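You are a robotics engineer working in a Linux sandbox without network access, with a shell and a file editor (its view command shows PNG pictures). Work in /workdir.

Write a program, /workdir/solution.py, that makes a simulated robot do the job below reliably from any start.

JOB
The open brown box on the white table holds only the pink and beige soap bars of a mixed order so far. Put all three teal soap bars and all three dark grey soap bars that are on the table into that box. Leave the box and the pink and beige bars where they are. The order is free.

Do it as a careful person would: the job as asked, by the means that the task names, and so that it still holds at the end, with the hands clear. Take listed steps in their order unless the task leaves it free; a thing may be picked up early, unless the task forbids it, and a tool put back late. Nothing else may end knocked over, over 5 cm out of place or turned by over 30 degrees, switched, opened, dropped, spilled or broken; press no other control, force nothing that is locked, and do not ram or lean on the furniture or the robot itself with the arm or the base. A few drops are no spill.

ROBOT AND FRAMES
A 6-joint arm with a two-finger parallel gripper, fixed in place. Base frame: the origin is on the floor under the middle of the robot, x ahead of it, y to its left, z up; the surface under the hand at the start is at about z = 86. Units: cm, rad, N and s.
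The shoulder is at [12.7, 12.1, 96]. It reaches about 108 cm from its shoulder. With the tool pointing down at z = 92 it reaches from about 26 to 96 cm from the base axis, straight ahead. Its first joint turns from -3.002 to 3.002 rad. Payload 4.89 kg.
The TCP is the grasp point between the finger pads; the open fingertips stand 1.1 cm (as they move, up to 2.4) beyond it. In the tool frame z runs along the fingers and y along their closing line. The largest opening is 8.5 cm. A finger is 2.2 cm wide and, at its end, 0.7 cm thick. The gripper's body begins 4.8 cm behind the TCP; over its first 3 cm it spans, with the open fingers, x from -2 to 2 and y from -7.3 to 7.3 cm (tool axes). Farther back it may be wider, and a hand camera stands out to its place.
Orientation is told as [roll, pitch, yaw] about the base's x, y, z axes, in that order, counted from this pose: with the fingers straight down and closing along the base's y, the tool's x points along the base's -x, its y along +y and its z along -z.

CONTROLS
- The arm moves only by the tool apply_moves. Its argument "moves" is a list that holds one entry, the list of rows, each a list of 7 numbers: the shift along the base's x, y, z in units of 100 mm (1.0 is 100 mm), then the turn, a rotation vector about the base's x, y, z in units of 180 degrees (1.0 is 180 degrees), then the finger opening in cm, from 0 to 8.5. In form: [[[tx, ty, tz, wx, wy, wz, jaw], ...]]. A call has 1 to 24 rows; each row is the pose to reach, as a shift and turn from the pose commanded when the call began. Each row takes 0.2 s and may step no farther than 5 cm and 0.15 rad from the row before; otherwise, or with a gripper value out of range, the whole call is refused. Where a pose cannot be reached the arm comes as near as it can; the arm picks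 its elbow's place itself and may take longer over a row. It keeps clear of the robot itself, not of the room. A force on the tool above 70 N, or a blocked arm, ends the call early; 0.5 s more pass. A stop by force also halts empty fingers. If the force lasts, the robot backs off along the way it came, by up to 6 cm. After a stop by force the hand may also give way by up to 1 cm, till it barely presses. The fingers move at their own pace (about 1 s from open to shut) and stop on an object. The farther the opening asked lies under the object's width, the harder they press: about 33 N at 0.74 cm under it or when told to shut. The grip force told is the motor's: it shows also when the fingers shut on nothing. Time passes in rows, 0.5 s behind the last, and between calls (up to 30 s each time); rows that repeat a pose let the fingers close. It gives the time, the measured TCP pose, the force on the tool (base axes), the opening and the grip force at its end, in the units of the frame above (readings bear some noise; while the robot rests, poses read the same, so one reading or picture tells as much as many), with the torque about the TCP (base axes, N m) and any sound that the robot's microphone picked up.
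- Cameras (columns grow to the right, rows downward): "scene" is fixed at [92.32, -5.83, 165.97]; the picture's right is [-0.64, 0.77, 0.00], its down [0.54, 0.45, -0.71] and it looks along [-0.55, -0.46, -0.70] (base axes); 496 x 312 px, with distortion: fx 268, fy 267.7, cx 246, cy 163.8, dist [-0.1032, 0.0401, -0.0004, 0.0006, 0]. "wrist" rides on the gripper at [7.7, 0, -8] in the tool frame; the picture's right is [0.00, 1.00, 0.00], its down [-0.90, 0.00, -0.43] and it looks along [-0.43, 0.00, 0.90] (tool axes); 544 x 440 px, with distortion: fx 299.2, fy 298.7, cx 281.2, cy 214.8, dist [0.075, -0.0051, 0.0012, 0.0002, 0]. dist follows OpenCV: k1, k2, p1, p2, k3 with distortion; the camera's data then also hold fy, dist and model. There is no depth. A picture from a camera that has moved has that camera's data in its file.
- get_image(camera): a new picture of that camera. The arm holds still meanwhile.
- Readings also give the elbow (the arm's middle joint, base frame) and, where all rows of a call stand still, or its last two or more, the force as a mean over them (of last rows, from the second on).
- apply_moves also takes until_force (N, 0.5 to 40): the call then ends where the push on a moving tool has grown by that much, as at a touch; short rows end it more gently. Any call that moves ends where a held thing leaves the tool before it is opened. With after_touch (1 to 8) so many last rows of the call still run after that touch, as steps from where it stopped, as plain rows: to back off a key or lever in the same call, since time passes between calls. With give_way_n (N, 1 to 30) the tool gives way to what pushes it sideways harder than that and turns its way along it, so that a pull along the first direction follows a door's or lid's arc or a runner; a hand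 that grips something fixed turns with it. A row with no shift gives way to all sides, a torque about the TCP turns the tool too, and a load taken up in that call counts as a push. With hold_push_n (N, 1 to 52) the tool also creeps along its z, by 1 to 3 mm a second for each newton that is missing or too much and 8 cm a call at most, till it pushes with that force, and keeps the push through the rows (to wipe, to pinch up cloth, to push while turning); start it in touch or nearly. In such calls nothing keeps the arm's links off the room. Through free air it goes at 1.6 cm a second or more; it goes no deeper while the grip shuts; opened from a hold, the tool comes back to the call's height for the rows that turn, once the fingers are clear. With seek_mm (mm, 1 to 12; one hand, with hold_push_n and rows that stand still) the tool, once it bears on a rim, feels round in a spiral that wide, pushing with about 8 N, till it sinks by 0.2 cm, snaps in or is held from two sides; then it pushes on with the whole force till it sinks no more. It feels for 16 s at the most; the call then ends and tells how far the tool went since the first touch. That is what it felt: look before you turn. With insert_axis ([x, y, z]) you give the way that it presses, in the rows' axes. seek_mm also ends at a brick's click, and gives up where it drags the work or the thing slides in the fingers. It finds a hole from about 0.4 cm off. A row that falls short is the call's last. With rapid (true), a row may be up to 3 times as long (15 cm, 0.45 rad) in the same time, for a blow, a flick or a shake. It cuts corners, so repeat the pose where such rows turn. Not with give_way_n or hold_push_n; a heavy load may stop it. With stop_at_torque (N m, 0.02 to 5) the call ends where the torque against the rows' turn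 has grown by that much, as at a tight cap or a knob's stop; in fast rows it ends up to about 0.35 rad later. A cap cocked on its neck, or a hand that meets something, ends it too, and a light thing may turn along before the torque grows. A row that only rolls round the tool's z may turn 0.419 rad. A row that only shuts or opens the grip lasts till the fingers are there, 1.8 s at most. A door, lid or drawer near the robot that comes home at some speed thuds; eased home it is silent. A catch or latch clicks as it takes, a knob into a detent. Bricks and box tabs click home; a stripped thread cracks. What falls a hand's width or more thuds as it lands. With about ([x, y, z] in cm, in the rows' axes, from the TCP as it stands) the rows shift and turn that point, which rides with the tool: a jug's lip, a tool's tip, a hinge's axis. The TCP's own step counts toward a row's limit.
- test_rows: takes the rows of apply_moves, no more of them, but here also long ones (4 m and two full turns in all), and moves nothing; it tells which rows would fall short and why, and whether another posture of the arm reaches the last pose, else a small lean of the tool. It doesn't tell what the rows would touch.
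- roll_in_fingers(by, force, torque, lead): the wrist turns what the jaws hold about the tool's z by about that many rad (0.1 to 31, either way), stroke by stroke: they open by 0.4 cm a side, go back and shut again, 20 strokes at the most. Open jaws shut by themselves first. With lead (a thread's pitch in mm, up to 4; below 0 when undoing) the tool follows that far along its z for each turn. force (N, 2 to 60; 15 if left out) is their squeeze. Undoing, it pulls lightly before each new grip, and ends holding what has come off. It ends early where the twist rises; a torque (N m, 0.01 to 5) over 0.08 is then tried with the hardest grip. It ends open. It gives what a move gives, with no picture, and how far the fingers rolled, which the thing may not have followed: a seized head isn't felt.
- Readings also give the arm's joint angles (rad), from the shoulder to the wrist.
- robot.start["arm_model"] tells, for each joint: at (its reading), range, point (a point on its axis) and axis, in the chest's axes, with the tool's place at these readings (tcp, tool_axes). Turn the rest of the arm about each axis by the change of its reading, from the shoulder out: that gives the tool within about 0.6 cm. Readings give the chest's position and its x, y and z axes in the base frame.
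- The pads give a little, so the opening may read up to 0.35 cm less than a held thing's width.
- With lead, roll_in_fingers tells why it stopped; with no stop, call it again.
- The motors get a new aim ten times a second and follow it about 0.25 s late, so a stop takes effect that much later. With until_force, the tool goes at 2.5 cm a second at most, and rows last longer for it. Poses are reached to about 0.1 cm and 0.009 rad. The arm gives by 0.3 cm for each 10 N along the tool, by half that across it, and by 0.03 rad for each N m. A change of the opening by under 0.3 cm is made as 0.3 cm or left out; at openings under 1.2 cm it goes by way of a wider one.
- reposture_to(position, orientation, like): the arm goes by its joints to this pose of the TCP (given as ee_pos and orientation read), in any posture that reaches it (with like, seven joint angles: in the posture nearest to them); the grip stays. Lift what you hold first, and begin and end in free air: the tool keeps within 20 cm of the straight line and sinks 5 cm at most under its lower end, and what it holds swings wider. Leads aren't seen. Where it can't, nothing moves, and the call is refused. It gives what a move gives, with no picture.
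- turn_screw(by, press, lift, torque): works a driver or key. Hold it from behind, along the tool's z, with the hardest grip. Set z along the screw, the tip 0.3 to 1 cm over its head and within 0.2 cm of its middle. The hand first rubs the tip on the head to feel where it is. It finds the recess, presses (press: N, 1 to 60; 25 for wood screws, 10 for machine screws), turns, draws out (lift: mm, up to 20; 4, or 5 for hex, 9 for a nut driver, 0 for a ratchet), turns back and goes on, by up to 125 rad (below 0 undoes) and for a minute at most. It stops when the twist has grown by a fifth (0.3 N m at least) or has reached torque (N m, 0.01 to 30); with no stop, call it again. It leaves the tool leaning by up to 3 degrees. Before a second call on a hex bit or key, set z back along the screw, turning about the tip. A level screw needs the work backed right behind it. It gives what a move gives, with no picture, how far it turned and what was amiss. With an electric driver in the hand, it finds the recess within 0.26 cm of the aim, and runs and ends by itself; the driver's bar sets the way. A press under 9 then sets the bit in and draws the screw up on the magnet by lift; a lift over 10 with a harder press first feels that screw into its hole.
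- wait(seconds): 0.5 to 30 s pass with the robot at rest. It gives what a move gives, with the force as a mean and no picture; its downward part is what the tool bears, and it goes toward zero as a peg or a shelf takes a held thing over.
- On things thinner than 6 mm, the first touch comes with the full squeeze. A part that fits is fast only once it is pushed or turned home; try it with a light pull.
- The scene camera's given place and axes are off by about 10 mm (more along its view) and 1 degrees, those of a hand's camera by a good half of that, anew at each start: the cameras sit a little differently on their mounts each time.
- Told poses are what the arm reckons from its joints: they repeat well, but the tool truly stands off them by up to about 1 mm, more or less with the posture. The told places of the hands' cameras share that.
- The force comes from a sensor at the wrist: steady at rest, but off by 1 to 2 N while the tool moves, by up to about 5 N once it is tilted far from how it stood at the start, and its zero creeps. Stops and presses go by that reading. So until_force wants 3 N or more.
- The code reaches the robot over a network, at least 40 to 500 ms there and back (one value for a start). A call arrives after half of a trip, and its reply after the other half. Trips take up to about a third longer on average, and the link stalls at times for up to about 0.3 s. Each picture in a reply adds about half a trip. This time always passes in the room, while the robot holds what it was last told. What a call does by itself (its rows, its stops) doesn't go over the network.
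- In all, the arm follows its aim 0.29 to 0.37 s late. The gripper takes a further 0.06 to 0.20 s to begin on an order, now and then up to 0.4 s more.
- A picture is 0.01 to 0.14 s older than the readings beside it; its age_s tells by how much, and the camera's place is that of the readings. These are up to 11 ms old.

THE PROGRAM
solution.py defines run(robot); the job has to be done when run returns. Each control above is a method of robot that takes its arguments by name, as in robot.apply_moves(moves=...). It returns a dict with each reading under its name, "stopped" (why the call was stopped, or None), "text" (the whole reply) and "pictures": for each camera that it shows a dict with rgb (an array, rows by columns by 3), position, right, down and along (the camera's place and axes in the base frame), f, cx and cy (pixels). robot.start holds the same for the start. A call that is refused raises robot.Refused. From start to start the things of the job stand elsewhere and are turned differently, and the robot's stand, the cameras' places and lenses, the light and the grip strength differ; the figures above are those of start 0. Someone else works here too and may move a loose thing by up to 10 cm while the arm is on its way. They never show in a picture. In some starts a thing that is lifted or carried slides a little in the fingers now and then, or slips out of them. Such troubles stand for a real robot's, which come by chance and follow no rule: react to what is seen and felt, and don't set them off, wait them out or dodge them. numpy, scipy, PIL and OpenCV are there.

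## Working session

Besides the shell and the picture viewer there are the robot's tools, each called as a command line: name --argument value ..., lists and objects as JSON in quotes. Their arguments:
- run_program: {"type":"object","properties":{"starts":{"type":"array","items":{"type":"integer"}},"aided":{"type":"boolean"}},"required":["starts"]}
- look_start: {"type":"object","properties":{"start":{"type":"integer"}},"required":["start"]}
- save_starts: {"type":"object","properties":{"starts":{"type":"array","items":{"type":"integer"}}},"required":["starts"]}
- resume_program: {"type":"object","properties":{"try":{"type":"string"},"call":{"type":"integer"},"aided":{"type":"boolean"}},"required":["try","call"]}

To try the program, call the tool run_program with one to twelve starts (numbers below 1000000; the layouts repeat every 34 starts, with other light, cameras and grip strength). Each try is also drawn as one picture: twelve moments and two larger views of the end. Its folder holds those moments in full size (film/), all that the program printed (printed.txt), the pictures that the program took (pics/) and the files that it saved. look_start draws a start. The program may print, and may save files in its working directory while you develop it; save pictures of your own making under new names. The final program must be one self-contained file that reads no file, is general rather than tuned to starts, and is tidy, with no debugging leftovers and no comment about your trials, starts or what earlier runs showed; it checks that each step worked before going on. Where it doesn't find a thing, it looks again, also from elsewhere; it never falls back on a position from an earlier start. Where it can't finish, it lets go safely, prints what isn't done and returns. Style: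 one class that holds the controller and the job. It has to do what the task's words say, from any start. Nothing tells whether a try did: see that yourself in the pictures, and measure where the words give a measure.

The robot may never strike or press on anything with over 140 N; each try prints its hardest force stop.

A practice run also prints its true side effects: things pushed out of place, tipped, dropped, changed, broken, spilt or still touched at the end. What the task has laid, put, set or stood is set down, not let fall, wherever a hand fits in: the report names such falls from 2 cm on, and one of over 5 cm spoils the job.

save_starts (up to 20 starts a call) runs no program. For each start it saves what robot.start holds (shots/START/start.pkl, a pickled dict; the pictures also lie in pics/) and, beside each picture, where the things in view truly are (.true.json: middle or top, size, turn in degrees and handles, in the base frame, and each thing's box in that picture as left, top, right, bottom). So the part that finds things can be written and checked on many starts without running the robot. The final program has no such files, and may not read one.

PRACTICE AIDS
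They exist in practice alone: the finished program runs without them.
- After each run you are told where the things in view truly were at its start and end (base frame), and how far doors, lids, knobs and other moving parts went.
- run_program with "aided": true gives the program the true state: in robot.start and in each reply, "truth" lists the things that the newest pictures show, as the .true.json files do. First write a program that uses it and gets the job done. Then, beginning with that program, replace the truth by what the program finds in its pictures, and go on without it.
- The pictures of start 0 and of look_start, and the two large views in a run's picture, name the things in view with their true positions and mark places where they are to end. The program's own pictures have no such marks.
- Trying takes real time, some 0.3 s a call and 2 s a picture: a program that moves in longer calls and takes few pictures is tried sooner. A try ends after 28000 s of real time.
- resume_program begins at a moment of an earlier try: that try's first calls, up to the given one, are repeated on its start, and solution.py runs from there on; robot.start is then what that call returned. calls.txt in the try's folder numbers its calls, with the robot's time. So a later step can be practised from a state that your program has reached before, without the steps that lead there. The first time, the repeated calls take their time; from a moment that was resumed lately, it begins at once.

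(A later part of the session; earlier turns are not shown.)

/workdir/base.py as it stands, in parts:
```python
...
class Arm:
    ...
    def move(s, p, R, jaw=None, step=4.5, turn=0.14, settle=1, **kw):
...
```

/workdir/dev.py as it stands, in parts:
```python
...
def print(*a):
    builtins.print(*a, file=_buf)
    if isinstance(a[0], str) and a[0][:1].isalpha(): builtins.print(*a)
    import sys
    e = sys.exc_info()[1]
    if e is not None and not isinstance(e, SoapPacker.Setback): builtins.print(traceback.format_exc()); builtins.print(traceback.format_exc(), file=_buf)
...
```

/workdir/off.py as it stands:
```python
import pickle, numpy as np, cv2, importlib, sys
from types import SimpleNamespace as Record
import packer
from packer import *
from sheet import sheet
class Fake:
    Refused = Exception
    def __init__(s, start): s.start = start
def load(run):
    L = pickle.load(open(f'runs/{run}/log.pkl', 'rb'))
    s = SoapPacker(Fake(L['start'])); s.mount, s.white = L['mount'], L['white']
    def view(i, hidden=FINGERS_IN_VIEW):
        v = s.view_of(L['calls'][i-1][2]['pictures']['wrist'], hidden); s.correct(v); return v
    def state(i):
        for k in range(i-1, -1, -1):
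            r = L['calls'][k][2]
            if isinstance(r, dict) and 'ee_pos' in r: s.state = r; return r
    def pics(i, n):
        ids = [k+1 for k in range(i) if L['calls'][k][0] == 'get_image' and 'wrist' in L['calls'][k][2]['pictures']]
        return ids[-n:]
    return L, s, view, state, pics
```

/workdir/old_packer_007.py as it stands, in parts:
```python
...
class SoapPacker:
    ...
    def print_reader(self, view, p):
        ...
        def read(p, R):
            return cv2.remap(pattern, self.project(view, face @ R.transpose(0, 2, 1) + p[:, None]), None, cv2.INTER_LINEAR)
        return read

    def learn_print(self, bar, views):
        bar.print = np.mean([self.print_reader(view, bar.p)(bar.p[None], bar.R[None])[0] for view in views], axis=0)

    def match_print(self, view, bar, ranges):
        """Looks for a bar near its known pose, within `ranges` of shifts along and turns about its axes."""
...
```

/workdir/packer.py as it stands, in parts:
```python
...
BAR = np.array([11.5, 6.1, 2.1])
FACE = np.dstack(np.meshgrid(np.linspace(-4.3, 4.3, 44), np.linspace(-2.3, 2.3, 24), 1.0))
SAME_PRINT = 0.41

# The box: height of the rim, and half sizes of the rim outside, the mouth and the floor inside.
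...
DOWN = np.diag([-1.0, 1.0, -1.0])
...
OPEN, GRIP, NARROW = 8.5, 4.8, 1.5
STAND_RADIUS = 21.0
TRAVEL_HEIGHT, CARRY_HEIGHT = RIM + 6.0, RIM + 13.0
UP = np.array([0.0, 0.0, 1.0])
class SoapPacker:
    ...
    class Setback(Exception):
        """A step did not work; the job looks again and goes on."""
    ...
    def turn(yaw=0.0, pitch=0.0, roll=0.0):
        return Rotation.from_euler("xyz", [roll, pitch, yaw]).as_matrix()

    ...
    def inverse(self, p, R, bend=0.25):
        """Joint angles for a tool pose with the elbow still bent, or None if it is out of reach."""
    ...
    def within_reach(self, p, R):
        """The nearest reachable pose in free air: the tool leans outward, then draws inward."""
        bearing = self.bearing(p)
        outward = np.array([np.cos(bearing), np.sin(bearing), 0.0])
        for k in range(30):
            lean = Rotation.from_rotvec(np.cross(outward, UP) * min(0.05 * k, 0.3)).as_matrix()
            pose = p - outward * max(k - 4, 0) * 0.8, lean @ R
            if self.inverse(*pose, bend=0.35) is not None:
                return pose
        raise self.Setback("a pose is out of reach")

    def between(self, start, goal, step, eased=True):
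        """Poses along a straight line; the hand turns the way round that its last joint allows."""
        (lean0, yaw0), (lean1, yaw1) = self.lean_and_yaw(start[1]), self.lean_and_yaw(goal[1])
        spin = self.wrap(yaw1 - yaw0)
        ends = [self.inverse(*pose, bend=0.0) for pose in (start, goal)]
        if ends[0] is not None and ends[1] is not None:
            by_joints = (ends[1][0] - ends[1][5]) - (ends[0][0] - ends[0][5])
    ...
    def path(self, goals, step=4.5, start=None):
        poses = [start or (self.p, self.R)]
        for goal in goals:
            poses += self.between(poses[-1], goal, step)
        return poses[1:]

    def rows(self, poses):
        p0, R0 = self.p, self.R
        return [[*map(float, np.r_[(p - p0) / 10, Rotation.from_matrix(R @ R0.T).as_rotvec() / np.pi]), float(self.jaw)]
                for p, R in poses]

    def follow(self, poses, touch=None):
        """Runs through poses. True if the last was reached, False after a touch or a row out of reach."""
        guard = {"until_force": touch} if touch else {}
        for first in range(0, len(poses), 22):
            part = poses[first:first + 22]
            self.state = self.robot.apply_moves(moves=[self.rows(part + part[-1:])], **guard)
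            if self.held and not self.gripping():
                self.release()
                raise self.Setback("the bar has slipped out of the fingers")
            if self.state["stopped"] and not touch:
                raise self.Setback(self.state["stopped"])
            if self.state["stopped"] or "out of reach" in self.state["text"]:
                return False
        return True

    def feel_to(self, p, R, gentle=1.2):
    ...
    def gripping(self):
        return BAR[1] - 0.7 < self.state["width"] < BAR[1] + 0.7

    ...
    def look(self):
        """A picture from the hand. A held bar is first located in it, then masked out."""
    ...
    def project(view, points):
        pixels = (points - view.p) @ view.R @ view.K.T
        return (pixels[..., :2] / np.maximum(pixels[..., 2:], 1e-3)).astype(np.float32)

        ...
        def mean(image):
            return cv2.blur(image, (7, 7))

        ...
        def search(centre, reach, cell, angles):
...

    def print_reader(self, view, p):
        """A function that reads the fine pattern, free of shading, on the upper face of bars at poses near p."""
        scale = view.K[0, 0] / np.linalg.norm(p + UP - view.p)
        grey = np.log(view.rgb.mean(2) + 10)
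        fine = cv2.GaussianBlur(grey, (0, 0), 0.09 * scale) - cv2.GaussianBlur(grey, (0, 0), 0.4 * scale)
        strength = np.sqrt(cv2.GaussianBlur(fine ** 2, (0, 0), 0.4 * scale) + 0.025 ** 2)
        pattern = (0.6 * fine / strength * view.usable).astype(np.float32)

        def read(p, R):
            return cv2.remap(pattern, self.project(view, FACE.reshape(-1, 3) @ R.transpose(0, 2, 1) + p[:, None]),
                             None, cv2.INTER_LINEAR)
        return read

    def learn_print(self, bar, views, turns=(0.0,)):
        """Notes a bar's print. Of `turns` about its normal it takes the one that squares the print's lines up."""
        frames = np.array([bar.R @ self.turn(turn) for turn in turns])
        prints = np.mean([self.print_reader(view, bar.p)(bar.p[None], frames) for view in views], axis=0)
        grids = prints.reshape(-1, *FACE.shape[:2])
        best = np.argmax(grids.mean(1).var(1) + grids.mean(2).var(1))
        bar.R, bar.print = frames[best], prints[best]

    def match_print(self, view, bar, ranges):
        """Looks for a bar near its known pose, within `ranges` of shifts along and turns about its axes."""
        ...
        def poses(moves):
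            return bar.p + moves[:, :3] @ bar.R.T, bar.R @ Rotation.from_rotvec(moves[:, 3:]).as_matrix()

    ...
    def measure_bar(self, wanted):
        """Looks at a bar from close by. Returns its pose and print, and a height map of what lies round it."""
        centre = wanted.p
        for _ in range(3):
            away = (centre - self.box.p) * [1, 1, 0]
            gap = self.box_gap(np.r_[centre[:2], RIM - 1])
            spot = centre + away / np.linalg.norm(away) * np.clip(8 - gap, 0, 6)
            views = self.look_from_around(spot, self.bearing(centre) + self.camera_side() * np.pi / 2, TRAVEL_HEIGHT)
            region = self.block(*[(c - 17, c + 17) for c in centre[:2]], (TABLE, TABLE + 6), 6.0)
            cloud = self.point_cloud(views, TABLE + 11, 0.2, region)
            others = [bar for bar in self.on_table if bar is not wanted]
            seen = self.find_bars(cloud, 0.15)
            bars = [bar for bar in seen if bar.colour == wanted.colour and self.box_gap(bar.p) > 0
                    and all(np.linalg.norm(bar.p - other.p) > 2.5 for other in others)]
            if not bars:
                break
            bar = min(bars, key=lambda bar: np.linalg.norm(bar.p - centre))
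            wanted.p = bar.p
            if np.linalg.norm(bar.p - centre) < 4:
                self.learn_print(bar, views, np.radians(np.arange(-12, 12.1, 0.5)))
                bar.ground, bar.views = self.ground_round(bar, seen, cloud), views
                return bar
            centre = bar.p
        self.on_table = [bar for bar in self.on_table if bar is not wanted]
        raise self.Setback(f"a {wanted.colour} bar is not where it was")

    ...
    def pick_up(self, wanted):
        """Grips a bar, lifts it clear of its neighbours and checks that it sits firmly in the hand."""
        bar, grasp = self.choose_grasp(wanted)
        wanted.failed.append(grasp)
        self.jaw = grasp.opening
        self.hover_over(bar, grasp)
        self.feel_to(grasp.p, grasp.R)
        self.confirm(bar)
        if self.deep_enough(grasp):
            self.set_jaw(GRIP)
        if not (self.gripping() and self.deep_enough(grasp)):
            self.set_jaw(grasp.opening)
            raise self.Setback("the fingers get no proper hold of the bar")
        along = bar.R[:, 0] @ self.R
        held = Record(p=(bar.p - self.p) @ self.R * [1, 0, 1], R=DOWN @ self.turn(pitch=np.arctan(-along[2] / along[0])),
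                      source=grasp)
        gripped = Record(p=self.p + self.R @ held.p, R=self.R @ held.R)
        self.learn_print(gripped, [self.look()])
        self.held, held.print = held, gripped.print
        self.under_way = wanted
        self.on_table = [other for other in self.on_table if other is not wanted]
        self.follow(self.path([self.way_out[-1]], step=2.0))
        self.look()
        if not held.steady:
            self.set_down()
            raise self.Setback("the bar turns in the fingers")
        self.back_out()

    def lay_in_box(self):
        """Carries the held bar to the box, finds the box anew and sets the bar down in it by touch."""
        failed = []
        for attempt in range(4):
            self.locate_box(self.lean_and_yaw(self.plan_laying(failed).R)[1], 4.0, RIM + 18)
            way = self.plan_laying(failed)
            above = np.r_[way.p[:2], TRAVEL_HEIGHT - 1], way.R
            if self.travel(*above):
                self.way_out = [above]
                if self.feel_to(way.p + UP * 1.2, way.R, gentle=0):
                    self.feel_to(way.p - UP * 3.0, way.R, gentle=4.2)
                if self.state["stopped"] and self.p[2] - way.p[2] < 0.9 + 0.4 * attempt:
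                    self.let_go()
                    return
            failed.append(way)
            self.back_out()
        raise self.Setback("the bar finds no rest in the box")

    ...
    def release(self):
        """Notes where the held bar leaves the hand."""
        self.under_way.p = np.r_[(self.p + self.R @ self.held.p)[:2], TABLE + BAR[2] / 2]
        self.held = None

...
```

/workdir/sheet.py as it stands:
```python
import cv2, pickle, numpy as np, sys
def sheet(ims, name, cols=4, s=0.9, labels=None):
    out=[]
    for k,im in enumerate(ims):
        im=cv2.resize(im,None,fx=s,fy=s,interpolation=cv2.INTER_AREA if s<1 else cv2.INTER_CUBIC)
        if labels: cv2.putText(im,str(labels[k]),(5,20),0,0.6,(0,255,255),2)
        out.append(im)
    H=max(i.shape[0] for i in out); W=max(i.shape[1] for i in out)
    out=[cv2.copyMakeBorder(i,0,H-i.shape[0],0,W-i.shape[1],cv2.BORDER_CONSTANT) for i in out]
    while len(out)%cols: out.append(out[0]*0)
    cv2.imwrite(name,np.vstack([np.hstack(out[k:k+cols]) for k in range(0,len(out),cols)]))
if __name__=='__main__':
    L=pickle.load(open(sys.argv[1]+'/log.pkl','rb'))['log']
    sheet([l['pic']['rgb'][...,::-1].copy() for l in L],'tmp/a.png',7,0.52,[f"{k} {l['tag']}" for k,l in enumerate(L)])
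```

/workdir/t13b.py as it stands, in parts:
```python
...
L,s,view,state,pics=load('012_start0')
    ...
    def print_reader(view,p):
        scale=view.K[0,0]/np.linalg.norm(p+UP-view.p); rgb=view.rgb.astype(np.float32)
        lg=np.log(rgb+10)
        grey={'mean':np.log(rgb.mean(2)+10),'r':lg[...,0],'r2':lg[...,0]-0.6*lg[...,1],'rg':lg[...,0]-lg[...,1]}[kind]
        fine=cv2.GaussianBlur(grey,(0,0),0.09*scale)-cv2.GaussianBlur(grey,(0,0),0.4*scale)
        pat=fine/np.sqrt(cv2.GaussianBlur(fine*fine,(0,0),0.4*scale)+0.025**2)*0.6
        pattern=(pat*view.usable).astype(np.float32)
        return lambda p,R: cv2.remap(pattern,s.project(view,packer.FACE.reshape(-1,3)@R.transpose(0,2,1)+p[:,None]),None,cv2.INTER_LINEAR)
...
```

```bash
cd /workdir; grep -n "out of reach\|would meet" runs/013_start25/dev.txt | cut -c1-330 | head -20; cat t8.py
```

```text
2:   [21] t=23.5 [0.96, -49.25, 119.99] [0.2, -0.9, -0.5] 8.53 ["out of reach, approached as far as the arm can: row 8 (row 8: the arm would meet the robot's body; short by 0.6 cm and 0.07 rad)"]
3:   [23] t=24.4 [1.97, -49.15, 120.0] [-0.2, -0.3, -0.2] 8.53 ["out of reach, approached as far as the arm can: row 1 (row 1: the arm would meet the robot's body; short by 1.5 cm and 0.017 rad)"]
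4:   [25] t=25.3 [1.97, -49.15, 120.0] [0.0, -0.3, -0.3] 8.53 ["out of reach, approached as far as the arm can: row 1 (row 1: the arm would meet the robot's body; short by 2.6 cm and 0.035 rad)"]
5:   [27] t=26.3 [1.97, -49.15, 120.0] [-0.5, -0.3, -0.2] 8.53 ["out of reach, approached as far as the arm can: row 1 (row 1: the arm would meet the robot's body; short by 2.2 cm and 0.035 rad)"]
6:   [29] t=27.2 [1.97, -49.15, 120.0] [-0.1, -0.3, -0.5] 8.53 ["out of reach, approached as far as the arm can: row 1 (row 1: the arm would meet the robot's body; short by 2.3 cm and 0.035 rad)"]
7:   [31] t=28.1 [1.97, -49.15, 120.0] [-0.4, -0.3, -0.3] 8.53 ["out of reach, approached as far as the arm can: row 1 (row 1: the arm would meet the robot's body; short by 2.1 cm and 0.035 rad)"]
8:   [33] t=29.0 [1.97, -49.15, 120.0] [-0.3, -0.5, -0.4] 8.53 ["out of reach, approached as far as the arm can: row 1 (row 1: the arm would meet the robot's body; short by 2.2 cm and 0.035 rad)"]
9:   [35] t=30.0 [1.97, -49.15, 120.0] [-0.2, -0.3, -0.3] 8.53 ["out of reach, approached as far as the arm can: row 1 (row 1: the arm would meet the robot's body; short by 2.1 cm and 0.035 rad)"]
10:   [37] t=30.9 [1.97, -49.15, 120.0] [-0.3, -0.2, -0.2] 8.53 ["out of reach, approached as far as the arm can: row 1 (row 1: the arm would meet the robot's body; short by 2.2 cm and 0.035 rad)"]
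11:   [39] t=31.8 [1.97, -49.15, 120.0] [-0.1, -0.3, -0.2] 8.53 ["out of reach, approached as far as the arm can: row 1 (row 1: the arm would meet the robot's body; short by 2.2 cm and 0.035 rad)"]
12:   [41] t=32.7 [1.97, -49.15, 120.0] [-0.2, -0.2, -0.3] 8.53 ["out of reach, approached as far as the arm can: row 1 (row 1: the arm would meet the robot's body; short by 2.1 cm and 0.035 rad)"]
127:   [330] t=473.5 [5.88, -48.33, 119.93] [0.8, -0.4, 0.0] 8.53 ["out of reach, approached as far as the arm can: row 3 (row 3: the arm would meet the robot's body; short by 1.2 cm and 0.017 rad)"]
128:   [332] t=474.4 [5.87, -48.32, 119.96] [0.7, -0.6, -0.3] 8.53 ["out of reach, approached as far as the arm can: row 1 (row 1: the arm would meet the robot's body; short by 3.1 cm and 0.07 rad)"]
131:   [334] t=490.1 [5.87, -48.32, 119.96] [0.7, -0.8, -0.1] 8.53 ["out of reach, approached as far as the arm can: row 1 (row 1: the arm would meet the robot's body; short by 2.2 cm and 0.017 rad)"]
132:   [336] t=491.0 [5.87, -48.32, 119.96] [0.8, -0.6, -0.2] 8.53 ["out of reach, approached as far as the arm can: row 1 (row 1: the arm would meet the robot's body; short by 2.5 cm and 0.035 rad)"]
133:   [338] t=491.9 [5.87, -48.32, 119.96] [0.7, -0.9, 0.2] 8.53 ["out of reach, approached as far as the arm can: row 1 (row 1: the arm would meet the robot's body; short by 2.2 cm and 0.035 rad)"]
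134:   [340] t=492.8 [5.87, -48.32, 119.96] [0.7, -0.7, 0.1] 8.53 ["out of reach, approached as far as the arm can: row 1 (row 1: the arm would meet the robot's body; short by 2.2 cm and 0.035 rad)"]
136:   [342] t=495.1 [0.22, -53.49, 119.97] [0.2, -0.8, 0.1] 8.53 ["out of reach, approached as far as the arm can: row 3 (row 3: the arm would meet the robot's body; short by 1.2 cm and 0.017 rad)"]
137:   [344] t=496.0 [-0.1, -54.8, 120.0] [0.3, -0.8, -0.3] 8.53 ["out of reach, approached as far as the arm can: row 1 (row 1: the arm would meet the robot's body; short by 0.8 cm and 0.017 rad)"]
from off import *
ims=[];labels=[]
for a in sys.argv[1:]:
    run,call=a.split(':'); call=int(call)
    L,s,view,state,pics=load(run)
    sc=[x for x in L['scans'] if x['call']<=call][-1]
    s.box=sc['box']; v=view(call)
    im=v.rgb[...,::-1].clip(0,255).astype(np.uint8).copy()
    im=(np.sqrt(im/255.)*255).astype(np.uint8)
    brown=np.where(v.usable,s.brownness(v,s.white),np.nan).astype(np.float32); brown[228:]=np.nan
    out=[]
    import itertools
    for axis,sign in itertools.product((0,1),(1,-1)):
        lines=np.full((2,40,3),RIM)
        lines[...,axis]=sign*(BOX_RIM[axis]+np.array([[-0.7],[0.7]]))
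        lines[...,1-axis]=np.linspace(-1,1,40)*(BOX_RIM[1-axis]-2)
        px=s.project(v,lines@s.box.R.T+s.box.p)
        inner,outer=cv2.remap(brown,px,None,cv2.INTER_NEAREST,borderValue=np.nan)
        for q in px.reshape(-1,2): cv2.circle(im,tuple(map(int,q)),1,(0,255,0),-1)
        out.append((int(np.isfinite(inner-outer).sum()),round(float(np.nanmean(inner)),2),round(float(np.nanmean(outer)),2)))
    print(a,out); ims.append(im); labels.append(a)
sheet(ims,'tmp/a.png',3,1,labels)
```

```bash
cd /workdir; grep -n -B8 -A14 "slipped" runs/013_start28/dev.txt | cut -c1-260; for r in 012_start14 013_start23 013_start31; do echo == $r; grep -n -B5 -A3 "slipped" runs/$r/dev.txt | cut -c1-260; done
```

```text
18-[71 114s] LAY [-4.17 -0.17 90.57] [ 0.    0.15 -0.79] gap 1.19 cost 2.34
19-[74 122s] match hand [-0.15 -0.03 -0.26  0.    0.01  0.  ] 0.87
20-[76 124s] match hand [ 0.    0.   -0.45  0.    0.02  0.01] 0.86
21-[78 126s] match hand [-0.03 -0.02  0.    0.    0.    0.  ] 0.85
22-[80 127s] match hand [ 0.    0.   -0.26  0.    0.    0.  ] 0.85
23-[80 127s] box 4 [ 25.32 -53.66] 44.5 score 1.00
24-[80 127s] LAY [-4.13 -0.29 91.55] [ 0.    0.12 -0.8 ] gap 1.32 cost 2.32
25-   [85] t=143.2 [22.61, -56.82, 92.52] [0.7, 1.0, 12.4] 5.27 ['stopped in row 8:  touch']
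26:Looking again: the bar has slipped out of the fingers.
27-   [86] t=144.3 [22.57, -56.76, 94.2] [0.4, 0.2, -0.8] 4.59 ['stopped in row 2: the held thing left the tool; the commanded pose is now the measured one']
28-Looking again: stopped in row 2: the held thing left the tool; the commanded pose is now the measured one.
29-[95 153s] box 4 [ 25.32 -53.66] 44.5 score 1.65
30-[95 153s] growth 75.4
31-[103 165s]   bar teal [ 68.9  -45.26  89.16] rpy [ 0.  0. 22.] s=0.98 own=0.84 con=1.78
32-[103 165s]   bar teal [ 63.28 -39.77  89.17] rpy [ 0.  0. 12.] s=0.98 own=0.83 con=1.70
33-[103 165s]   bar dark grey [ 72.95 -52.94  88.49] rpy [ 20.  -7. 161.] s=0.80 own=0.78 con=2.40
34-[103 165s] MEASURED teal [ 68.9  -45.26  89.16] rpy [ 0.  0. 22.] s=0.98 own=0.84 con=1.78
35-[104 165s] GRASP teal [ 72.2 -44.   90.2] in bar [ 3.5  -0.12  1.05] rpy [0.01 0.   0.39] open 7.55 bite 0.85 cost 2.48 gap 21.0  1.4s
36-Looking again: a teal bar is hemmed in, others go first.
37-[112 178s]   bar teal [ 63.23 -39.75  89.18] rpy [ 0. -0. 13.] s=0.99 own=0.83 con=1.80
38-[112 178s]   bar teal [ 68.83 -45.25  89.16] rpy [ 0. -0. 23.] s=0.97 own=0.85 con=1.63
39-[112 178s]   bar dark grey [ 73.28 -52.36  88.21] rpy [ 20.  -7. 159.] s=0.45 own=0.71 con=2.24
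40-[112 178s] MEASURED teal [ 63.23 -39.75  89.18] rpy [ 0. -0. 12.] s=0.99 own=0.83 con=1.80
== 012_start14
101-[258 432s] GRASP teal [ 56.5 -37.   90.2] in bar [-3.5  -0.    1.05] rpy [ 0.   -0.    0.23] open 8.40 bite 0.85 cost 1.01 gap 9.8  1.5s
102-[261 446s] match  [0.05 0.   0.   0.   0.   0.  ] 0.72
103-[263 450s] match  [ 0.03  0.    0.    0.    0.   -0.01] 0.51
104-[264 453s] jaw 4.8 [56.53, -36.94, 90.25] 6.12 38.8 [0.4, 0.0, 1.0]
105-   [266] t=454.6 [56.57, -36.97, 96.24] [0.4, 0.7, 0.3] 4.84 ['stopped in row 5: the held thing left the tool; the commanded pose is now the measured one']
106:Looking again: the bar has slipped out of the fingers.
107-[275 466s] box 4 [ 21.98 -50.14] 44.5 score 1.63
108-[275 466s] growth 6.9
109-[283 478s]   bar teal [ 59.44 -35.95  89.18] rpy [ 0. -0. 13.] s=1.01 own=0.83 con=2.15
== 013_start23
45-[130 196s] GRASP dark grey [ 75.4 -60.5  89.4] in bar [-2.22  0.28  1.2 ] rpy [-0.35  0.01 -0.17] open 7.85 bite 0.85 cost 1.13 gap 24.1  1.6s
46-[133 211s] match  [-0.03 -0.02  0.    0.    0.    0.  ] 0.85
47-[135 215s] match  [ 0.    0.02 -0.04  0.    0.    0.  ] 0.83
48-[136 218s] jaw 4.8 [75.42, -60.5, 89.46] 6.12 31.7 [1.0, 1.1, 0.8]
49-   [138] t=219.2 [75.87, -58.54, 95.08] [1.2, 0.2, 0.5] 4.81 ['stopped in row 5: the held thing left the tool; the commanded pose is now the measured one']
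50:Looking again: the bar has slipped out of the fingers.
51-[147 230s] box 4 [ 25.43 -60.69] 45.5 score 1.60
52-[147 230s] growth 0.0
53-[155 242s]   bar dark grey [ 73.32 -59.67  88.45] rpy [ 18.  -8. 166.] s=0.92 own=0.84 con=2.43
== 013_start31
66-[174 315s] GRASP dark grey [ 32.2 -72.6  88.4] in bar [2.22 0.   1.2 ] rpy [ 0.01  0.15 -0.72] open 8.40 bite 0.85 cost 0.50 gap 4.0  1.2s
67-[177 330s] match  [0. 0. 0. 0. 0. 0.] 0.95
68-[179 335s] match  [0.   0.02 0.   0.   0.   0.  ] 0.89
69-[180 338s] jaw 4.8 [32.23, -72.54, 88.43] 6.08 25.0 [-0.7, -0.8, 1.0]
70-   [182] t=339.5 [32.78, -73.18, 94.33] [-0.3, -1.0, -0.1] 4.84 ['stopped in row 5: the held thing left the tool; the commanded pose is now the measured one']
71:Looking again: the bar has slipped out of the fingers.
72-[191 351s] box 4 [ 18.27 -53.96] 44.5 score 1.62
73-[191 351s] growth 0.0
74-[199 363s]   bar dark grey [ 33.74 -74.59  87.22] rpy [ -0.   0. 140.] s=0.85 own=0.68 con=3.43
```

```bash
cd /workdir; cat t11.py; python3 t11.py 013 2>&1 | cut -c1-200 | tail -60; cat t14.py
```

```text
import pickle,sys,glob,numpy as np
# touches outside the box, in-hand moves
for d in sorted(glob.glob('runs/%s_*'%sys.argv[1])):
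    for l in open(d+'/dev.txt'):
        if 'match hand' in l:
            m=np.array(l[l.index('hand')+6:l.rindex(']')].split(),float)
            if abs(m[0])>0.4 or abs(m[2])>0.35 or abs(m[4])>0.08: print(d,l.strip())
        if 'match  ' in l:
            m=np.array(l[l.index('match')+8:l.rindex(']')].split(),float)
            if np.abs(m[:2]).max()>0.25 or float(l.split()[-1])<0.5: print(d,l.strip())
        if 'touch' in l and ' 6.0' not in l and ' 6.1' not in l: print(d,l.strip())
runs/013_start22 [276 513s] match hand [ 1.    0.02 -0.67  0.    0.   -0.02] 0.45
runs/013_start22 [317 594s] match hand [-0.68  0.1   0.56  0.    0.09  0.04] 0.48
runs/013_start23 [78 124s] match hand [ 0.48 -0.05  0.    0.    0.    0.  ] 0.82
runs/013_start23 [342 573s] match hand [ 0.2  -0.18  0.    0.    0.09  0.01] 0.53
runs/013_start24 [186 348s] match hand [-0.27  0.02 -0.83  0.   -0.02  0.  ] 0.92
runs/013_start27 [208 346s] match hand [-0.   -0.08 -0.56  0.    0.11  0.  ] 0.72
runs/013_start28 [76 124s] match hand [ 0.    0.   -0.45  0.    0.02  0.01] 0.86
runs/013_start28 [85] t=143.2 [22.61, -56.82, 92.52] [0.7, 1.0, 12.4] 5.27 ['stopped in row 8:  touch']
runs/013_start28 [185 301s] match hand [-0.07 -0.05 -0.56  0.    0.01  0.  ] 0.93
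runs/013_start29 [179] t=290.1 [33.04, -71.41, 89.13] [0.5, -0.4, 1.3] 8.53 ['stopped in row 14: touch']
runs/013_start29 [180 290s] match  [ 1.2   0.93  0.    0.    0.   -0.05] 0.20
runs/013_start30 [136] t=225.6 [75.8, -60.24, 89.78] [-0.9, -0.6, 1.0] 8.53 ['stopped in row 17: touch']
runs/013_start30 [203 349s] match hand [-0.18  0.   -0.56  0.    0.    0.  ] 0.94
runs/013_start31 [212 396s] match hand [ 0.03  0.   -0.45  0.    0.    0.  ] 0.94
runs/013_start31 [340 642s] match hand [ 0.08  0.3  -0.38  0.   -0.1   0.01] 0.61
from off import *
import glob,re
cases=[]
def small(v):
    v.rgb=v.rgb.clip(0,255).astype(np.uint8); return v
for d in sorted(glob.glob('runs/012_start1*')+glob.glob('runs/012_start2')+glob.glob('runs/013_start2[2589]')+glob.glob('runs/010_start19')+glob.glob('runs/010_start18')):
    L,s,view,state,pics=load(d[5:])
    lines=open(d+'/dev.txt').readlines()
    for k,l in enumerate(lines):
        m=re.match(r'\[(\d+) ',l)
        if 'MEASURED' in l:
            v=re.findall(r'\[([^\]]*)\]',l); p=np.array(v[1].split(),float); R=Rotation.from_euler('xyz',np.array(v[2].split(),float),degrees=True).as_matrix(); col=l.split()[3]
            ids=pics(int(m[1]),4)
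        if 'match  ' in l:
            cases.append((f'{d[5:]}:{m[1]} {col}',p,R,[small(view(i)) for i in ids],small(view(int(m[1]))),'moved' in lines[k+1]))
def make(kind):
    def print_reader(view,p):
        scale=view.K[0,0]/np.linalg.norm(p+UP-view.p); rgb=view.rgb.astype(np.float32)
        lg=np.log(rgb+10)
        grey={'mean':np.log(rgb.mean(2)+10),'r':lg[...,0],'r2':lg[...,0]-0.6*lg[...,1],'rg':lg[...,0]-lg[...,1]}[kind]
        fine=cv2.GaussianBlur(grey,(0,0),0.09*scale)-cv2.GaussianBlur(grey,(0,0),0.4*scale)
        pat=fine/np.sqrt(cv2.GaussianBlur(fine*fine,(0,0),0.4*scale)+0.025**2)*0.6
        pattern=(pat*view.usable).astype(np.float32)
        return lambda p,R: cv2.remap(pattern,s.project(view,packer.FACE.reshape(-1,3)@R.transpose(0,2,1)+p[:,None]),None,cv2.INTER_LINEAR)
    return print_reader
for kind,(a,b_) in eval(sys.argv[1]):
    cfg=(kind,a,b_); packer.FACE=np.dstack(np.meshgrid(np.linspace(-a,a,int(a*10+1)),np.linspace(-b_,b_,int(b_*10+1)),1.0))
    s.print_reader=make(kind); out=[];mv=[];turns=[]
    for name,p,R,vs,v,moved in cases:
        b=Record(p=p,R=R); s.learn_print(b,vs,np.radians(np.arange(-6,6.1,0.5))); turns.append(np.degrees(Rotation.from_matrix(R.T@b.R).as_rotvec()[2]))
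        f=s.match_print(v,b,(2.0,1.0,0.01,0,0,0.1))
        if moved: mv.append(f.likeness); continue
        b.p=b.p+b.R[:,1]*3; b.R=b.R@s.turn(0.3); g=s.match_print(v,b,(1.0,0.6,0.01,0,0,0.05))
        out.append((f.likeness,g.likeness,np.linalg.norm(f.move[:2])))
    o=np.array(out); print(cfg,'true',np.round(np.sort(o[:,0])[[0,1,2,5,10,30]],2),'false',np.round(np.sort(o[:,1])[-3:],2),'moved',np.round(mv,2),'move',np.round(np.sort(o[:,2])[-4:],2),'turn',np.round(np.sort(np.abs(turns))[-6:],1),flush=True)
```

```bash
cd /workdir; cp packer.py old_packer_013.py; python3 - <<'E'
s=open('packer.py').read()
def rep(a,b):
    global s
    assert s.count(a)==1,(s.count(a),a)
    s=s.replace(a,b)
rep('import itertools\nfrom types','import itertools\nimport re\nfrom types')
rep('''FACE = np.dstack(np.meshgrid(np.linspace(-4.3, 4.3, 44), np.linspace(-2.3, 2.3, 24), 1.0))
SAME_PRINT = 0.41
''','''
# Where the print on a bar's upper face is read, on the table and in the hand, and how alike it must be.
FACE = np.dstack(np.meshgrid(np.linspace(-4.3, 4.3, 44), np.linspace(-2.3, 2.3, 24), 1.0))
HELD_FACE = np.dstack(np.meshgrid(np.linspace(-5.4, 5.4, 55), np.linspace(-2.9, 2.9, 30), 1.0))
SAME_PRINT = 0.41
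''')
rep('''        """The nearest reachable pose in free air: the tool leans outward, then draws inward."""
        bearing = self.bearing(p)
        outward = np.array([np.cos(bearing), np.sin(bearing), 0.0])
        for k in range(30):
            lean = Rotation.from_rotvec(np.cross(outward, UP) * min(0.05 * k, 0.3)).as_matrix()
            pose = p - outward * max(k - 4, 0) * 0.8, lean @ R
            if self.inverse(*pose, bend=0.35) is not None:
                return pose
        raise self.Setback("a pose is out of reach")
''','''        """The nearest reachable pose in free air: the tool leans outward, then draws inward.

        Where the arm would come too close to the robot's body, the pose swings forward about the shoulder.
        """
        bearing, shoulder = self.bearing(p), self.home.points[0]
        outward = np.array([np.cos(bearing), np.sin(bearing), 0.0])
        for k in range(30):
            lean = Rotation.from_rotvec(np.cross(outward, UP) * min(0.05 * k, 0.3)).as_matrix()
            at, facing = p - outward * max(k - 4, 0) * 0.8, lean @ R
            angles = self.inverse(at, facing, bend=0.35)
            if angles is not None:
                too_far = max(abs(angles[0]) - SWING - 0.25 * angles[1], 0)
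                swing = self.turn(-np.sign(angles[0]) * too_far)
                return shoulder + swing @ (at - shoulder), swing @ facing
        raise self.Setback("a pose is out of reach")
''')
rep('STAND_RADIUS = 21.0\n','STAND_RADIUS, SWING = 21.0, 1.83\n')
rep('''            part = poses[first:first + 22]
            self.state = self.robot.apply_moves(moves=[self.rows(part + part[-1:])], **guard)
            if self.held and not self.gripping():
                self.release()
                raise self.Setback("the bar has slipped out of the fingers")
            if self.state["stopped"] and not touch:
                raise self.Setback(self.state["stopped"])
            if self.state["stopped"] or "out of reach" in self.state["text"]:
                return False
        return True
''','''            start, part = (self.p, self.R), poses[first:first + 22]
            self.state = self.robot.apply_moves(moves=[self.rows(part + part[-1:])], **guard)
            short = re.search(r"out of reach.*?row (\\d+)", self.state["text"])
            if short:  # steps back, so that the arm does not stay wedged at the end of its range
                passed = [start] + part[:max(int(short[1]) - 2, 0)]
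                self.state = self.robot.apply_moves(moves=[self.rows(self.path(passed[-1:]))])
            if self.held and self.state["width"] < GRIP + 0.25:
                self.release()
                raise self.Setback("the bar has slipped out of the fingers")
            if self.state["stopped"] and not touch:
                raise self.Setback(self.state["stopped"])
            if self.state["stopped"] or short:
                return False
        return True
''')
rep('''    def print_reader(self, view, p):
        """A function that reads the fine pattern, free of shading, on the upper face of bars at poses near p."""
        scale = view.K[0, 0] / np.linalg.norm(p + UP - view.p)
        grey = np.log(view.rgb.mean(2) + 10)
''','''    def print_reader(self, view, p):
        """A function that reads the fine pattern, free of shading, on the upper face of bars at poses near p."""
        scale = view.K[0, 0] / np.linalg.norm(p + UP - view.p)
        face = (HELD_FACE if self.held else FACE).reshape(-1, 3)
        grey = np.log(view.rgb + 10) @ [1.0, -0.6, 0.0] if self.held else np.log(view.rgb.mean(2) + 10)
''')
rep('''self.project(view, FACE.reshape(-1, 3) @ R.transpose(0, 2, 1) + p[:, None]),
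                             None, cv2.INTER_LINEAR)''','''self.project(view, face @ R.transpose(0, 2, 1) + p[:, None]), None, cv2.INTER_LINEAR)''')
rep('''    def learn_print(self, bar, views, turns=(0.0,)):
        """Notes a bar's print. Of `turns` about its normal it takes the one that squares the print's lines up."""
        frames = np.array([bar.R @ self.turn(turn) for turn in turns])
''','''    def learn_print(self, bar, views):
        """Notes a bar's print, and turns the bar about its normal so that the print's lines are square to it."""
        frames = np.array([bar.R @ self.turn(turn) for turn in np.radians(np.arange(-12, 12.1, 0.5))])
''')
rep('self.learn_print(bar, views, np.radians(np.arange(-12, 12.1, 0.5)))','self.learn_print(bar, views)')
rep('''        along = bar.R[:, 0] @ self.R
        held = Record(p=(bar.p - self.p) @ self.R * [1, 0, 1], R=DOWN @ self.turn(pitch=np.arctan(-along[2] / along[0])),
                      source=grasp)
        gripped = Record(p=self.p + self.R @ held.p, R=self.R @ held.R)
        self.learn_print(gripped, [self.look()])
        self.held, held.print = held, gripped.print
''','''        along, view = bar.R[:, 0] @ self.R, self.look()
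        self.held = held = Record(p=(bar.p - self.p) @ self.R * [1, 0, 1], source=grasp,
                                  R=DOWN @ self.turn(pitch=np.arctan(-along[2] / along[0])))
        p, R = self.p + self.R @ held.p, self.R @ held.R
        held.print = self.print_reader(view, p)(p[None], R[None])[0]
''')
rep('< 0.9 + 0.4 * attempt','< 1.4 + 0.2 * attempt')
open('packer.py','w').write(s)
E
cat t13b.py | head -50
```

```text
from off import *
seqs=[q for q in pickle.load(open('tmp/seqs.pkl','rb')) if len(q['views'])>1 and ('dark' in q['name'] or np.abs(q['true'][-1]-q['true'][0]).max()>0.25)]
L,s,view,state,pics=load('012_start0')
def make(kind):
    def print_reader(view,p):
        scale=view.K[0,0]/np.linalg.norm(p+UP-view.p); rgb=view.rgb.astype(np.float32)
        lg=np.log(rgb+10)
        grey={'mean':np.log(rgb.mean(2)+10),'r':lg[...,0],'r2':lg[...,0]-0.6*lg[...,1],'rg':lg[...,0]-lg[...,1]}[kind]
        fine=cv2.GaussianBlur(grey,(0,0),0.09*scale)-cv2.GaussianBlur(grey,(0,0),0.4*scale)
        pat=fine/np.sqrt(cv2.GaussianBlur(fine*fine,(0,0),0.4*scale)+0.025**2)*0.6
        pattern=(pat*view.usable).astype(np.float32)
        return lambda p,R: cv2.remap(pattern,s.project(view,packer.FACE.reshape(-1,3)@R.transpose(0,2,1)+p[:,None]),None,cv2.INTER_LINEAR)
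    return print_reader
for kind,(a,b_) in eval(sys.argv[1]):
    packer.FACE=np.dstack(np.meshgrid(np.linspace(-a,a,int(a*10+1)),np.linspace(-b_,b_,int(b_*10+1)),1.0))
    s.print_reader=make(kind); out=[]
    for q in seqs:
        b=Record(p=q['poses'][0][0],R=q['poses'][0][1]); s.learn_print(b,q['views'][:1])
        b.p,b.R=q['poses'][-1]; f=s.match_print(q['views'][-1],b,(2.0,0.01,1.2,0,0.24,0.01))
        out.append((f.likeness,np.abs(f.move[:3]-np.nan_to_num(q['true'][-1]-q['true'][0])).max(),abs(f.move[4])))
    o=np.array(out); print(kind,a,b_,'true',np.round(np.sort(o[:,0])[[0,1,2,5,10,30]],2),'err',np.round(np.sort(o[:,1])[-8:],2),np.round(np.sort(o[:,2])[-3:],2),flush=True)
```

```bash
cd /workdir; cat > t17.py <<'E'
from off import *
import glob,re
# replay in-hand matching with the current code
out=[]
for d in sorted(glob.glob('runs/010_start18')+glob.glob('runs/013_start2[2348]')+glob.glob('runs/013_start3[01]')+glob.glob('runs/012_start6')+glob.glob('runs/012_start14')):
    L,s,view,state,pics=load(d[5:])
    lines=open(d+'/dev.txt').readlines(); seq=None
    for l in lines:
        m=re.match(r'\[(\d+) ',l)
        if 'MEASURED' in l:
            v=re.findall(r'\[([^\]]*)\]',l); bp=np.array(v[1].split(),float); bR=Rotation.from_euler('xyz',np.array(v[2].split(),float),degrees=True).as_matrix(); col=l.split()[3]
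        if 'jaw 4.8' in l:
            n=int(m[1]); 
            if L['calls'][n][0]!='get_image': continue
            state(n); along=bR[:,0]@s.R
            s.held=held=Record(p=(bp-s.p)@s.R*[1,0,1],R=DOWN@s.turn(pitch=np.arctan(-along[2]/along[0])))
            p,R=s.p+s.R@held.p,s.R@held.R; held.print=s.print_reader(view(n+1),p)(p[None],R[None])[0]
            p0=held.p.copy(); print(); print(d[5:],n,col,end=': ')
        if 'match hand' in l:
            n=int(m[1]); state(n-1)
            bar=Record(p=s.p+s.R@held.p,R=s.R@held.R,print=held.print)
            f=s.match_print(view(n),bar,(2.8,0.01,1.2,0,0.48,0.01))
            if f.likeness>SAME_PRINT: held.p,held.R=(f.p-s.p)@s.R,s.R.T@f.R
            e=held.p-p0
            print('%.2f(%s) %.1f,%.1f,%.2f'%(f.likeness,l.split()[-1],e[0],e[2],f.move[4]),end=' | ',flush=True)
E
python3 t17.py 2>&1 | cut -c1-230
```

```text
010_start18 78 teal: 0.87(0.75) -0.0,-0.1,-0.01 | 0.91(0.79) 0.0,-0.0,0.01 | 0.88(0.76) 0.0,-0.0,0.01 | 0.90(0.74) 0.0,-0.0,0.00 | 0.92(0.75) -0.0,-0.0,-0.01 | 
010_start18 136 dark: 0.48(0.78) -0.1,-0.0,0.00 | 0.53(0.66) 0.1,-0.0,0.11 | 0.49(0.67) 0.1,-0.0,0.00 | 0.50(0.63) -0.0,-0.1,0.00 | 0.52(0.64) 0.1,-0.1,0.00 | 
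010_start18 196 dark: 0.81(0.93) -0.1,-0.0,-0.01 | 0.85(0.96) -0.1,-0.0,0.01 | 0.79(0.96) -0.1,-0.0,0.00 | 0.84(0.95) -0.1,-0.0,0.00 | 0.85(0.95) -0.1,-0.0,0.00 | 
010_start18 237 teal: 0.72(0.63) -0.1,-0.0,-0.01 | 0.73(0.63) -0.2,-0.0,0.00 | 0.71(0.65) -0.1,-0.0,0.00 | 0.71(0.66) -0.1,-0.1,0.01 | 0.72(0.64) -0.2,-0.1,0.00 | 
010_start18 277 teal: 0.77(0.66) -0.1,-0.1,-0.02 | 0.78(0.68) -0.1,-0.1,0.01 | 0.76(0.71) -0.1,-0.1,0.00 | 0.79(0.71) -0.1,-0.1,0.00 | 0.77(0.70) -0.1,-0.1,0.01 | 
010_start18 327 dark: 0.36(0.39) 0.0,0.0,0.00 | 0.28(0.28) 0.0,0.0,-0.06 | 0.33(0.39) 0.0,0.0,0.00 | 0.33(0.38) 0.0,0.0,0.00 | 0.35(0.39) 0.0,0.0,0.00 | 0.37(0.38) 0.0,0.0,0.32 | 0.32(0.36) 0.0,0.0,-0.01 | 0.30(0.41) 0.0,0.0,0.08 
012_start14 95 teal: 0.98(0.94) 0.0,0.0,0.00 | 0.89(0.85) -0.0,0.9,-0.03 | 0.87(0.80) 0.0,0.9,0.00 | 0.88(0.79) -0.0,0.9,0.00 | 0.89(0.85) -0.0,0.9,0.00 | 
012_start14 138 dark: 0.73(0.86) 0.1,0.1,0.09 | 0.66(0.77) 0.2,0.1,0.01 | 0.66(0.74) 0.2,0.2,0.00 | 0.66(0.73) 0.2,0.1,0.00 | 0.61(0.73) 0.2,0.1,0.00 | 
012_start14 181 dark: 0.97(0.98) -0.0,-0.0,0.00 | 0.82(0.86) 0.1,0.0,0.00 | 0.79(0.85) 0.1,0.0,0.00 | 0.84(0.86) 0.2,0.0,0.00 | 0.79(0.86) 0.2,0.0,0.00 | 
012_start14 223 dark: 0.96(0.98) -0.0,-0.0,0.00 | 0.83(0.90) 0.2,0.0,0.00 | 0.79(0.88) 0.1,0.1,-0.01 | 0.80(0.87) 0.1,0.4,-0.05 | 0.81(0.88) 0.1,0.4,-0.01 | 
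012_start14 264 teal: 
012_start14 292 teal: 0.93(0.99) 0.0,-0.0,0.00 | 0.65(0.60) 0.1,0.3,0.07 | 0.65(0.52) 0.2,0.3,0.00 | 0.63(0.52) 0.2,0.3,-0.01 | 0.62(0.59) 0.1,0.3,0.00 | 
012_start14 333 teal: 0.95(0.82) 0.0,-0.0,0.00 | 0.77(0.40) 0.2,0.0,0.00 | 0.79(0.36) 0.2,0.0,0.00 | 0.79(0.39) 0.2,0.0,0.00 | 0.76(0.37) 0.2,0.0,0.00 | 
012_start6 71 teal: 0.97(0.95) 0.0,0.0,0.00 | 0.93(0.94) 0.1,0.5,0.00 | 0.91(0.92) 0.0,0.5,0.00 | 0.92(0.91) 0.0,0.5,0.00 | 0.93(0.95) 0.0,0.5,0.00 | 
012_start6 136 dark: 0.78(0.92) 0.0,0.1,0.00 | 0.74(0.87) 0.1,0.1,0.00 | 0.75(0.86) 0.1,0.1,0.00 | 0.62(0.84) 0.2,0.0,0.00 | 0.64(0.85) 0.2,0.0,0.00 | 
012_start6 180 dark: 0.88(0.88) 0.0,-0.0,0.02 | 0.87(0.96) -0.1,0.0,-0.01 | 0.86(0.96) -0.1,0.0,0.00 | 0.89(0.96) -0.1,0.0,0.00 | 0.87(0.95) -0.1,0.0,0.00 | 
012_start6 222 dark: 0.92(0.96) 0.0,-0.0,0.00 | 0.87(0.96) 0.0,-0.0,0.00 | 0.85(0.95) 0.1,-0.0,0.00 | 0.88(0.96) 0.0,-0.0,0.00 | 0.88(0.96) 0.0,-0.0,0.00 | 
012_start6 264 teal: 0.91(0.97) -0.0,0.0,0.00 | 0.79(0.86) 0.1,-0.0,0.01 | 0.77(0.86) 0.1,0.0,0.00 | 0.77(0.83) 0.1,-0.0,0.00 | 0.78(0.85) 0.1,0.0,0.00 | 
012_start6 305 teal: 0.96(0.80) 0.0,-0.0,0.00 | 0.83(0.64) 0.1,0.1,0.00 | 0.83(0.64) 0.1,0.1,0.00 | 0.83(0.69) 0.1,0.1,0.00 | 0.83(0.68) 0.1,0.1,0.00 | 
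013_start22 71 teal: 0.97(0.97) -0.0,0.0,0.00 | 0.91(0.89) 0.1,0.0,0.00 | 0.90(0.88) 0.1,0.0,0.01 | 0.89(0.85) 0.1,-0.0,-0.01 | 0.91(0.87) 0.1,-0.0,0.00 | 
013_start22 142 dark: 0.66(0.85) 0.1,0.2,0.09 | 0.61(0.78) 0.2,0.2,0.00 | 0.61(0.78) 0.1,0.2,0.00 | 0.60(0.78) 0.1,0.2,0.00 | 0.59(0.77) 0.1,0.2,0.00 | 
013_start22 186 dark: 0.97(0.98) -0.0,-0.0,0.00 | 0.84(0.92) -0.2,-0.0,0.00 | 0.85(0.91) -0.2,-0.0,0.00 | 0.83(0.92) -0.2,-0.0,0.00 | 0.85(0.92) -0.3,-0.1,0.00 | 
013_start22 228 dark: 0.97(0.99) 0.0,0.0,0.00 | 0.83(0.89) 0.1,0.0,0.00 | 0.89(0.88) 0.1,-0.0,0.00 | 0.83(0.88) 0.2,-0.1,0.02 | 0.77(0.88) 0.2,-0.1,0.00 | 
013_start22 270 teal: 0.94(0.96) -0.0,0.0,0.00 | 0.77(0.45) 0.0,0.0,0.02 | 0.77(0.44) 0.1,0.1,0.00 | 0.77(0.43) 0.0,0.1,-0.01 | 0.77(0.45) 0.0,0.1,0.00 | 
013_start22 311 teal: 0.96(0.90) 0.0,0.0,0.00 | 0.74(0.48) 0.2,-0.0,-0.01 | 0.76(0.47) 0.1,-0.0,0.00 | 0.78(0.47) 0.2,-0.1,0.02 | 0.76(0.49) 0.2,-0.2,0.00 | 
013_start23 71 teal: 0.97(0.96) 0.0,-0.0,0.00 | 0.89(0.82) -0.4,0.0,0.00 | 0.89(0.81) -0.4,0.0,0.00 | 0.88(0.78) -0.5,0.0,0.00 | 0.89(0.78) -0.4,0.0,0.00 | 
013_start23 136 dark: 
013_start23 166 dark: 0.63(0.85) -0.2,-0.1,-0.10 | 0.55(0.78) 0.0,-0.0,0.04 | 0.58(0.78) 0.0,0.0,-0.00 | 0.54(0.77) 0.0,0.0,0.03 | 0.59(0.78) 0.0,0.0,-0.01 | 
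013_start23 209 dark: 0.84(0.95) 0.0,-0.0,0.00 | 0.84(0.93) 0.1,0.0,0.01 | 0.83(0.93) 0.0,0.0,0.00 | 0.81(0.93) -0.0,0.0,0.00 | 0.82(0.93) 0.0,0.0,0.00 | 
013_start23 251 dark: 0.94(0.98) -0.0,-0.0,0.00 | 0.84(0.90) 0.2,0.0,0.00 | 0.84(0.90) 0.2,0.0,0.00 | 0.80(0.87) 0.2,0.0,0.00 | 0.83(0.89) 0.1,0.0,0.00 | 
013_start23 293 teal: 0.89(0.97) -0.0,-0.0,0.00 | 0.68(0.59) 0.1,0.3,0.12 | 0.68(0.53) 0.1,0.3,0.00 | 0.68(0.48) 0.1,0.3,0.01 | 0.69(0.56) 0.1,0.3,0.00 | 
013_start23 334 teal: 0.96(0.89) 0.0,0.0,0.00 | 0.57(0.53) -0.2,-0.0,0.06 | 0.56(0.51) -0.2,-0.0,0.01 | 0.53(0.50) -0.2,-0.0,-0.01 | 0.56(0.53) -0.2,-0.0,0.00 | 
013_start24 69 teal: 0.98(0.96) 0.0,0.0,0.00 | 0.91(0.80) -0.1,0.3,-0.03 | 0.90(0.80) -0.0,0.3,0.00 | 0.91(0.80) -0.0,0.3,0.00 | 0.90(0.81) -0.1,0.3,-0.01 | 
013_start24 136 dark: 0.62(0.82) 0.1,0.1,0.05 | 0.60(0.74) 0.0,0.2,-0.05 | 0.63(0.75) 0.0,0.2,0.00 | 0.61(0.75) 0.1,0.1,-0.01 | 0.55(0.74) 0.1,0.1,0.00 | 
013_start24 180 dark: 0.98(0.98) -0.0,-0.0,0.00 | 0.81(0.92) 0.2,0.8,-0.01 | 0.80(0.92) 0.2,0.9,0.00 | 0.83(0.92) 0.2,0.9,0.00 | 0.82(0.92) 0.2,0.9,-0.01 | 
013_start24 222 dark: 0.97(0.98) 0.0,-0.0,0.00 | 0.84(0.92) 0.3,-0.0,0.00 | 0.86(0.93) 0.3,-0.0,0.00 | 0.83(0.93) 0.3,-0.0,0.00 | 0.83(0.92) 0.3,-0.0,0.00 | 
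013_start24 264 teal: 0.94(0.95) 0.0,0.0,0.00 | 0.83(0.73) -0.1,0.0,0.01 | 0.83(0.71) -0.2,0.2,0.00 | 0.81(0.66) -0.2,0.1,0.01 | 0.81(0.68) -0.1,0.1,0.00 | 
013_start24 305 teal: 0.96(0.90) 0.0,-0.0,0.00 | 0.78(0.70) 0.0,-0.0,0.00 | 0.79(0.67) 0.0,-0.0,0.00 | 0.77(0.67) 0.0,-0.0,0.00 | 0.77(0.68) -0.0,0.0,0.00 | 
013_start28 67 teal: 0.97(0.96) -0.0,-0.0,0.00 | 0.89(0.87) 0.1,0.2,0.01 | 0.89(0.86) -0.0,0.7,0.01 | 0.89(0.85) 0.0,0.7,0.00 | 0.90(0.85) -0.0,0.9,0.00 | 
013_start28 136 dark: 0.71(0.87) 0.1,-0.0,0.06 | 0.68(0.81) 0.2,0.2,-0.05 | 0.67(0.80) 0.1,0.2,-0.04 | 0.62(0.80) 0.1,0.2,0.03 | 0.63(0.81) 0.1,0.2,0.00 | 
013_start28 179 dark: 0.93(0.97) 0.0,0.0,0.00 | 0.86(0.93) 0.0,0.6,0.01 | 0.88(0.93) 0.0,0.6,0.00 | 0.82(0.93) -0.0,0.6,0.00 | 0.86(0.93) -0.0,0.7,-0.01 | 
013_start28 221 dark: 0.92(0.97) 0.0,-0.0,0.00 | 0.67(0.73) -0.1,-0.0,0.01 | 0.64(0.68) -0.2,-0.0,0.00 | 0.63(0.69) -0.2,-0.0,-0.04 | 0.65(0.72) -0.2,-0.0,0.00 | 
013_start28 266 teal: 0.91(0.97) 0.0,-0.0,0.00 | 0.77(0.80) 0.1,-0.0,0.01 | 0.76(0.76) 0.2,-0.0,0.00 | 0.74(0.71) 0.1,-0.0,0.00 | 0.75(0.76) 0.1,0.0,0.00 | 
013_start28 307 teal: 0.94(0.85) -0.0,-0.0,0.00 | 0.76(0.62) -0.2,-0.0,0.00 | 0.73(0.62) -0.2,-0.0,0.00 | 0.75(0.58) -0.2,-0.0,0.00 | 0.73(0.60) -0.2,-0.0,0.00 | 
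013_start30 71 teal: 0.96(0.98) -0.0,-0.0,0.00 | 0.87(0.88) 0.1,0.2,-0.05 | 0.89(0.88) 0.1,0.3,0.00 | 0.87(0.88) 0.1,0.3,-0.01 | 0.87(0.89) 0.1,0.3,0.00 | 
013_start30 155 dark: 0.95(0.96) 0.0,0.0,0.00 | 0.77(0.81) 0.2,0.0,0.00 | 0.73(0.81) 0.2,0.0,0.00 | 0.77(0.81) 0.3,0.0,0.00 | 0.77(0.81) 0.2,0.0,0.00 | 
013_start30 197 dark: 0.94(0.99) -0.0,-0.0,0.00 | 0.87(0.94) 0.1,0.6,-0.01 | 0.88(0.95) 0.1,0.6,0.00 | 0.87(0.94) 0.1,0.6,0.00 | 0.88(0.94) 0.1,0.6,0.00 | 
013_start30 240 dark: 0.67(0.82) 0.2,-0.0,0.06 | 0.60(0.68) 0.3,0.1,0.00 | 0.60(0.68) 0.3,0.1,0.00 | 0.60(0.67) 0.3,0.1,0.00 | 0.56(0.62) 0.3,0.3,-0.04 | 
013_start30 282 teal: 0.89(0.97) -0.0,0.0,0.00 | 0.78(0.83) 0.2,-0.0,0.01 | 0.76(0.80) 0.2,0.0,0.00 | 0.76(0.78) 0.2,0.0,0.00 | 0.71(0.75) 0.1,0.1,0.02 | 
013_start30 323 teal: 0.94(0.90) -0.0,-0.0,0.00 | 0.75(0.75) 0.2,0.0,0.01 | 0.71(0.75) 0.2,0.0,0.00 | 0.73(0.76) 0.2,0.0,0.00 | 0.76(0.76) 0.2,0.0,0.00 | 
013_start31 93 teal: 0.98(0.96) -0.0,-0.0,0.00 | 0.91(0.87) -0.1,0.2,0.01 | 0.88(0.87) -0.0,0.3,0.00 | 0.91(0.86) -0.1,0.3,0.00 | 0.92(0.86) -0.1,0.3,0.00 | 
013_start31 136 dark: 0.73(0.91) 0.0,-0.0,0.02 | 0.64(0.37) 0.0,0.2,-0.06 | 0.64(0.37) 0.0,0.1,0.00 | 0.61(0.74) 0.1,0.1,0.00 | 0.62(0.75) 0.1,0.0,0.01 | 
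013_start31 180 dark: 
013_start31 206 dark: 0.97(0.98) 0.0,-0.0,0.00 | 0.85(0.94) -0.0,0.5,0.00 | 0.84(0.94) 0.0,0.4,0.01 | 0.82(0.93) -0.1,0.5,-0.02 | 0.86(0.94) -0.1,0.5,0.00 | 
013_start31 247 dark: 0.98(0.99) -0.0,0.0,0.00 | 0.88(0.96) -0.1,0.0,0.00 | 0.85(0.95) -0.0,0.0,0.01 | 0.86(0.95) -0.1,0.0,0.00 | 0.85(0.95) -0.1,0.0,-0.01 | 
013_start31 291 teal: 0.95(0.96) -0.0,0.0,0.00 | 0.65(0.64) -0.2,0.2,0.07 | 0.65(0.63) -0.1,0.1,0.00 | 0.66(0.60) -0.2,0.2,0.00 | 0.66(0.60) -0.3,0.2,0.00 | 
013_start31 332 teal: 0.93(0.96) 0.0,-0.0,0.00 | 0.57(0.61) -0.1,0.3,-0.09 | 0.60(0.62) -0.1,0.3,0.00 | 0.56(0.63) -0.1,0.3,-0.01 | 0.52(0.63) -0.1,0.3,-0.01 | 
```

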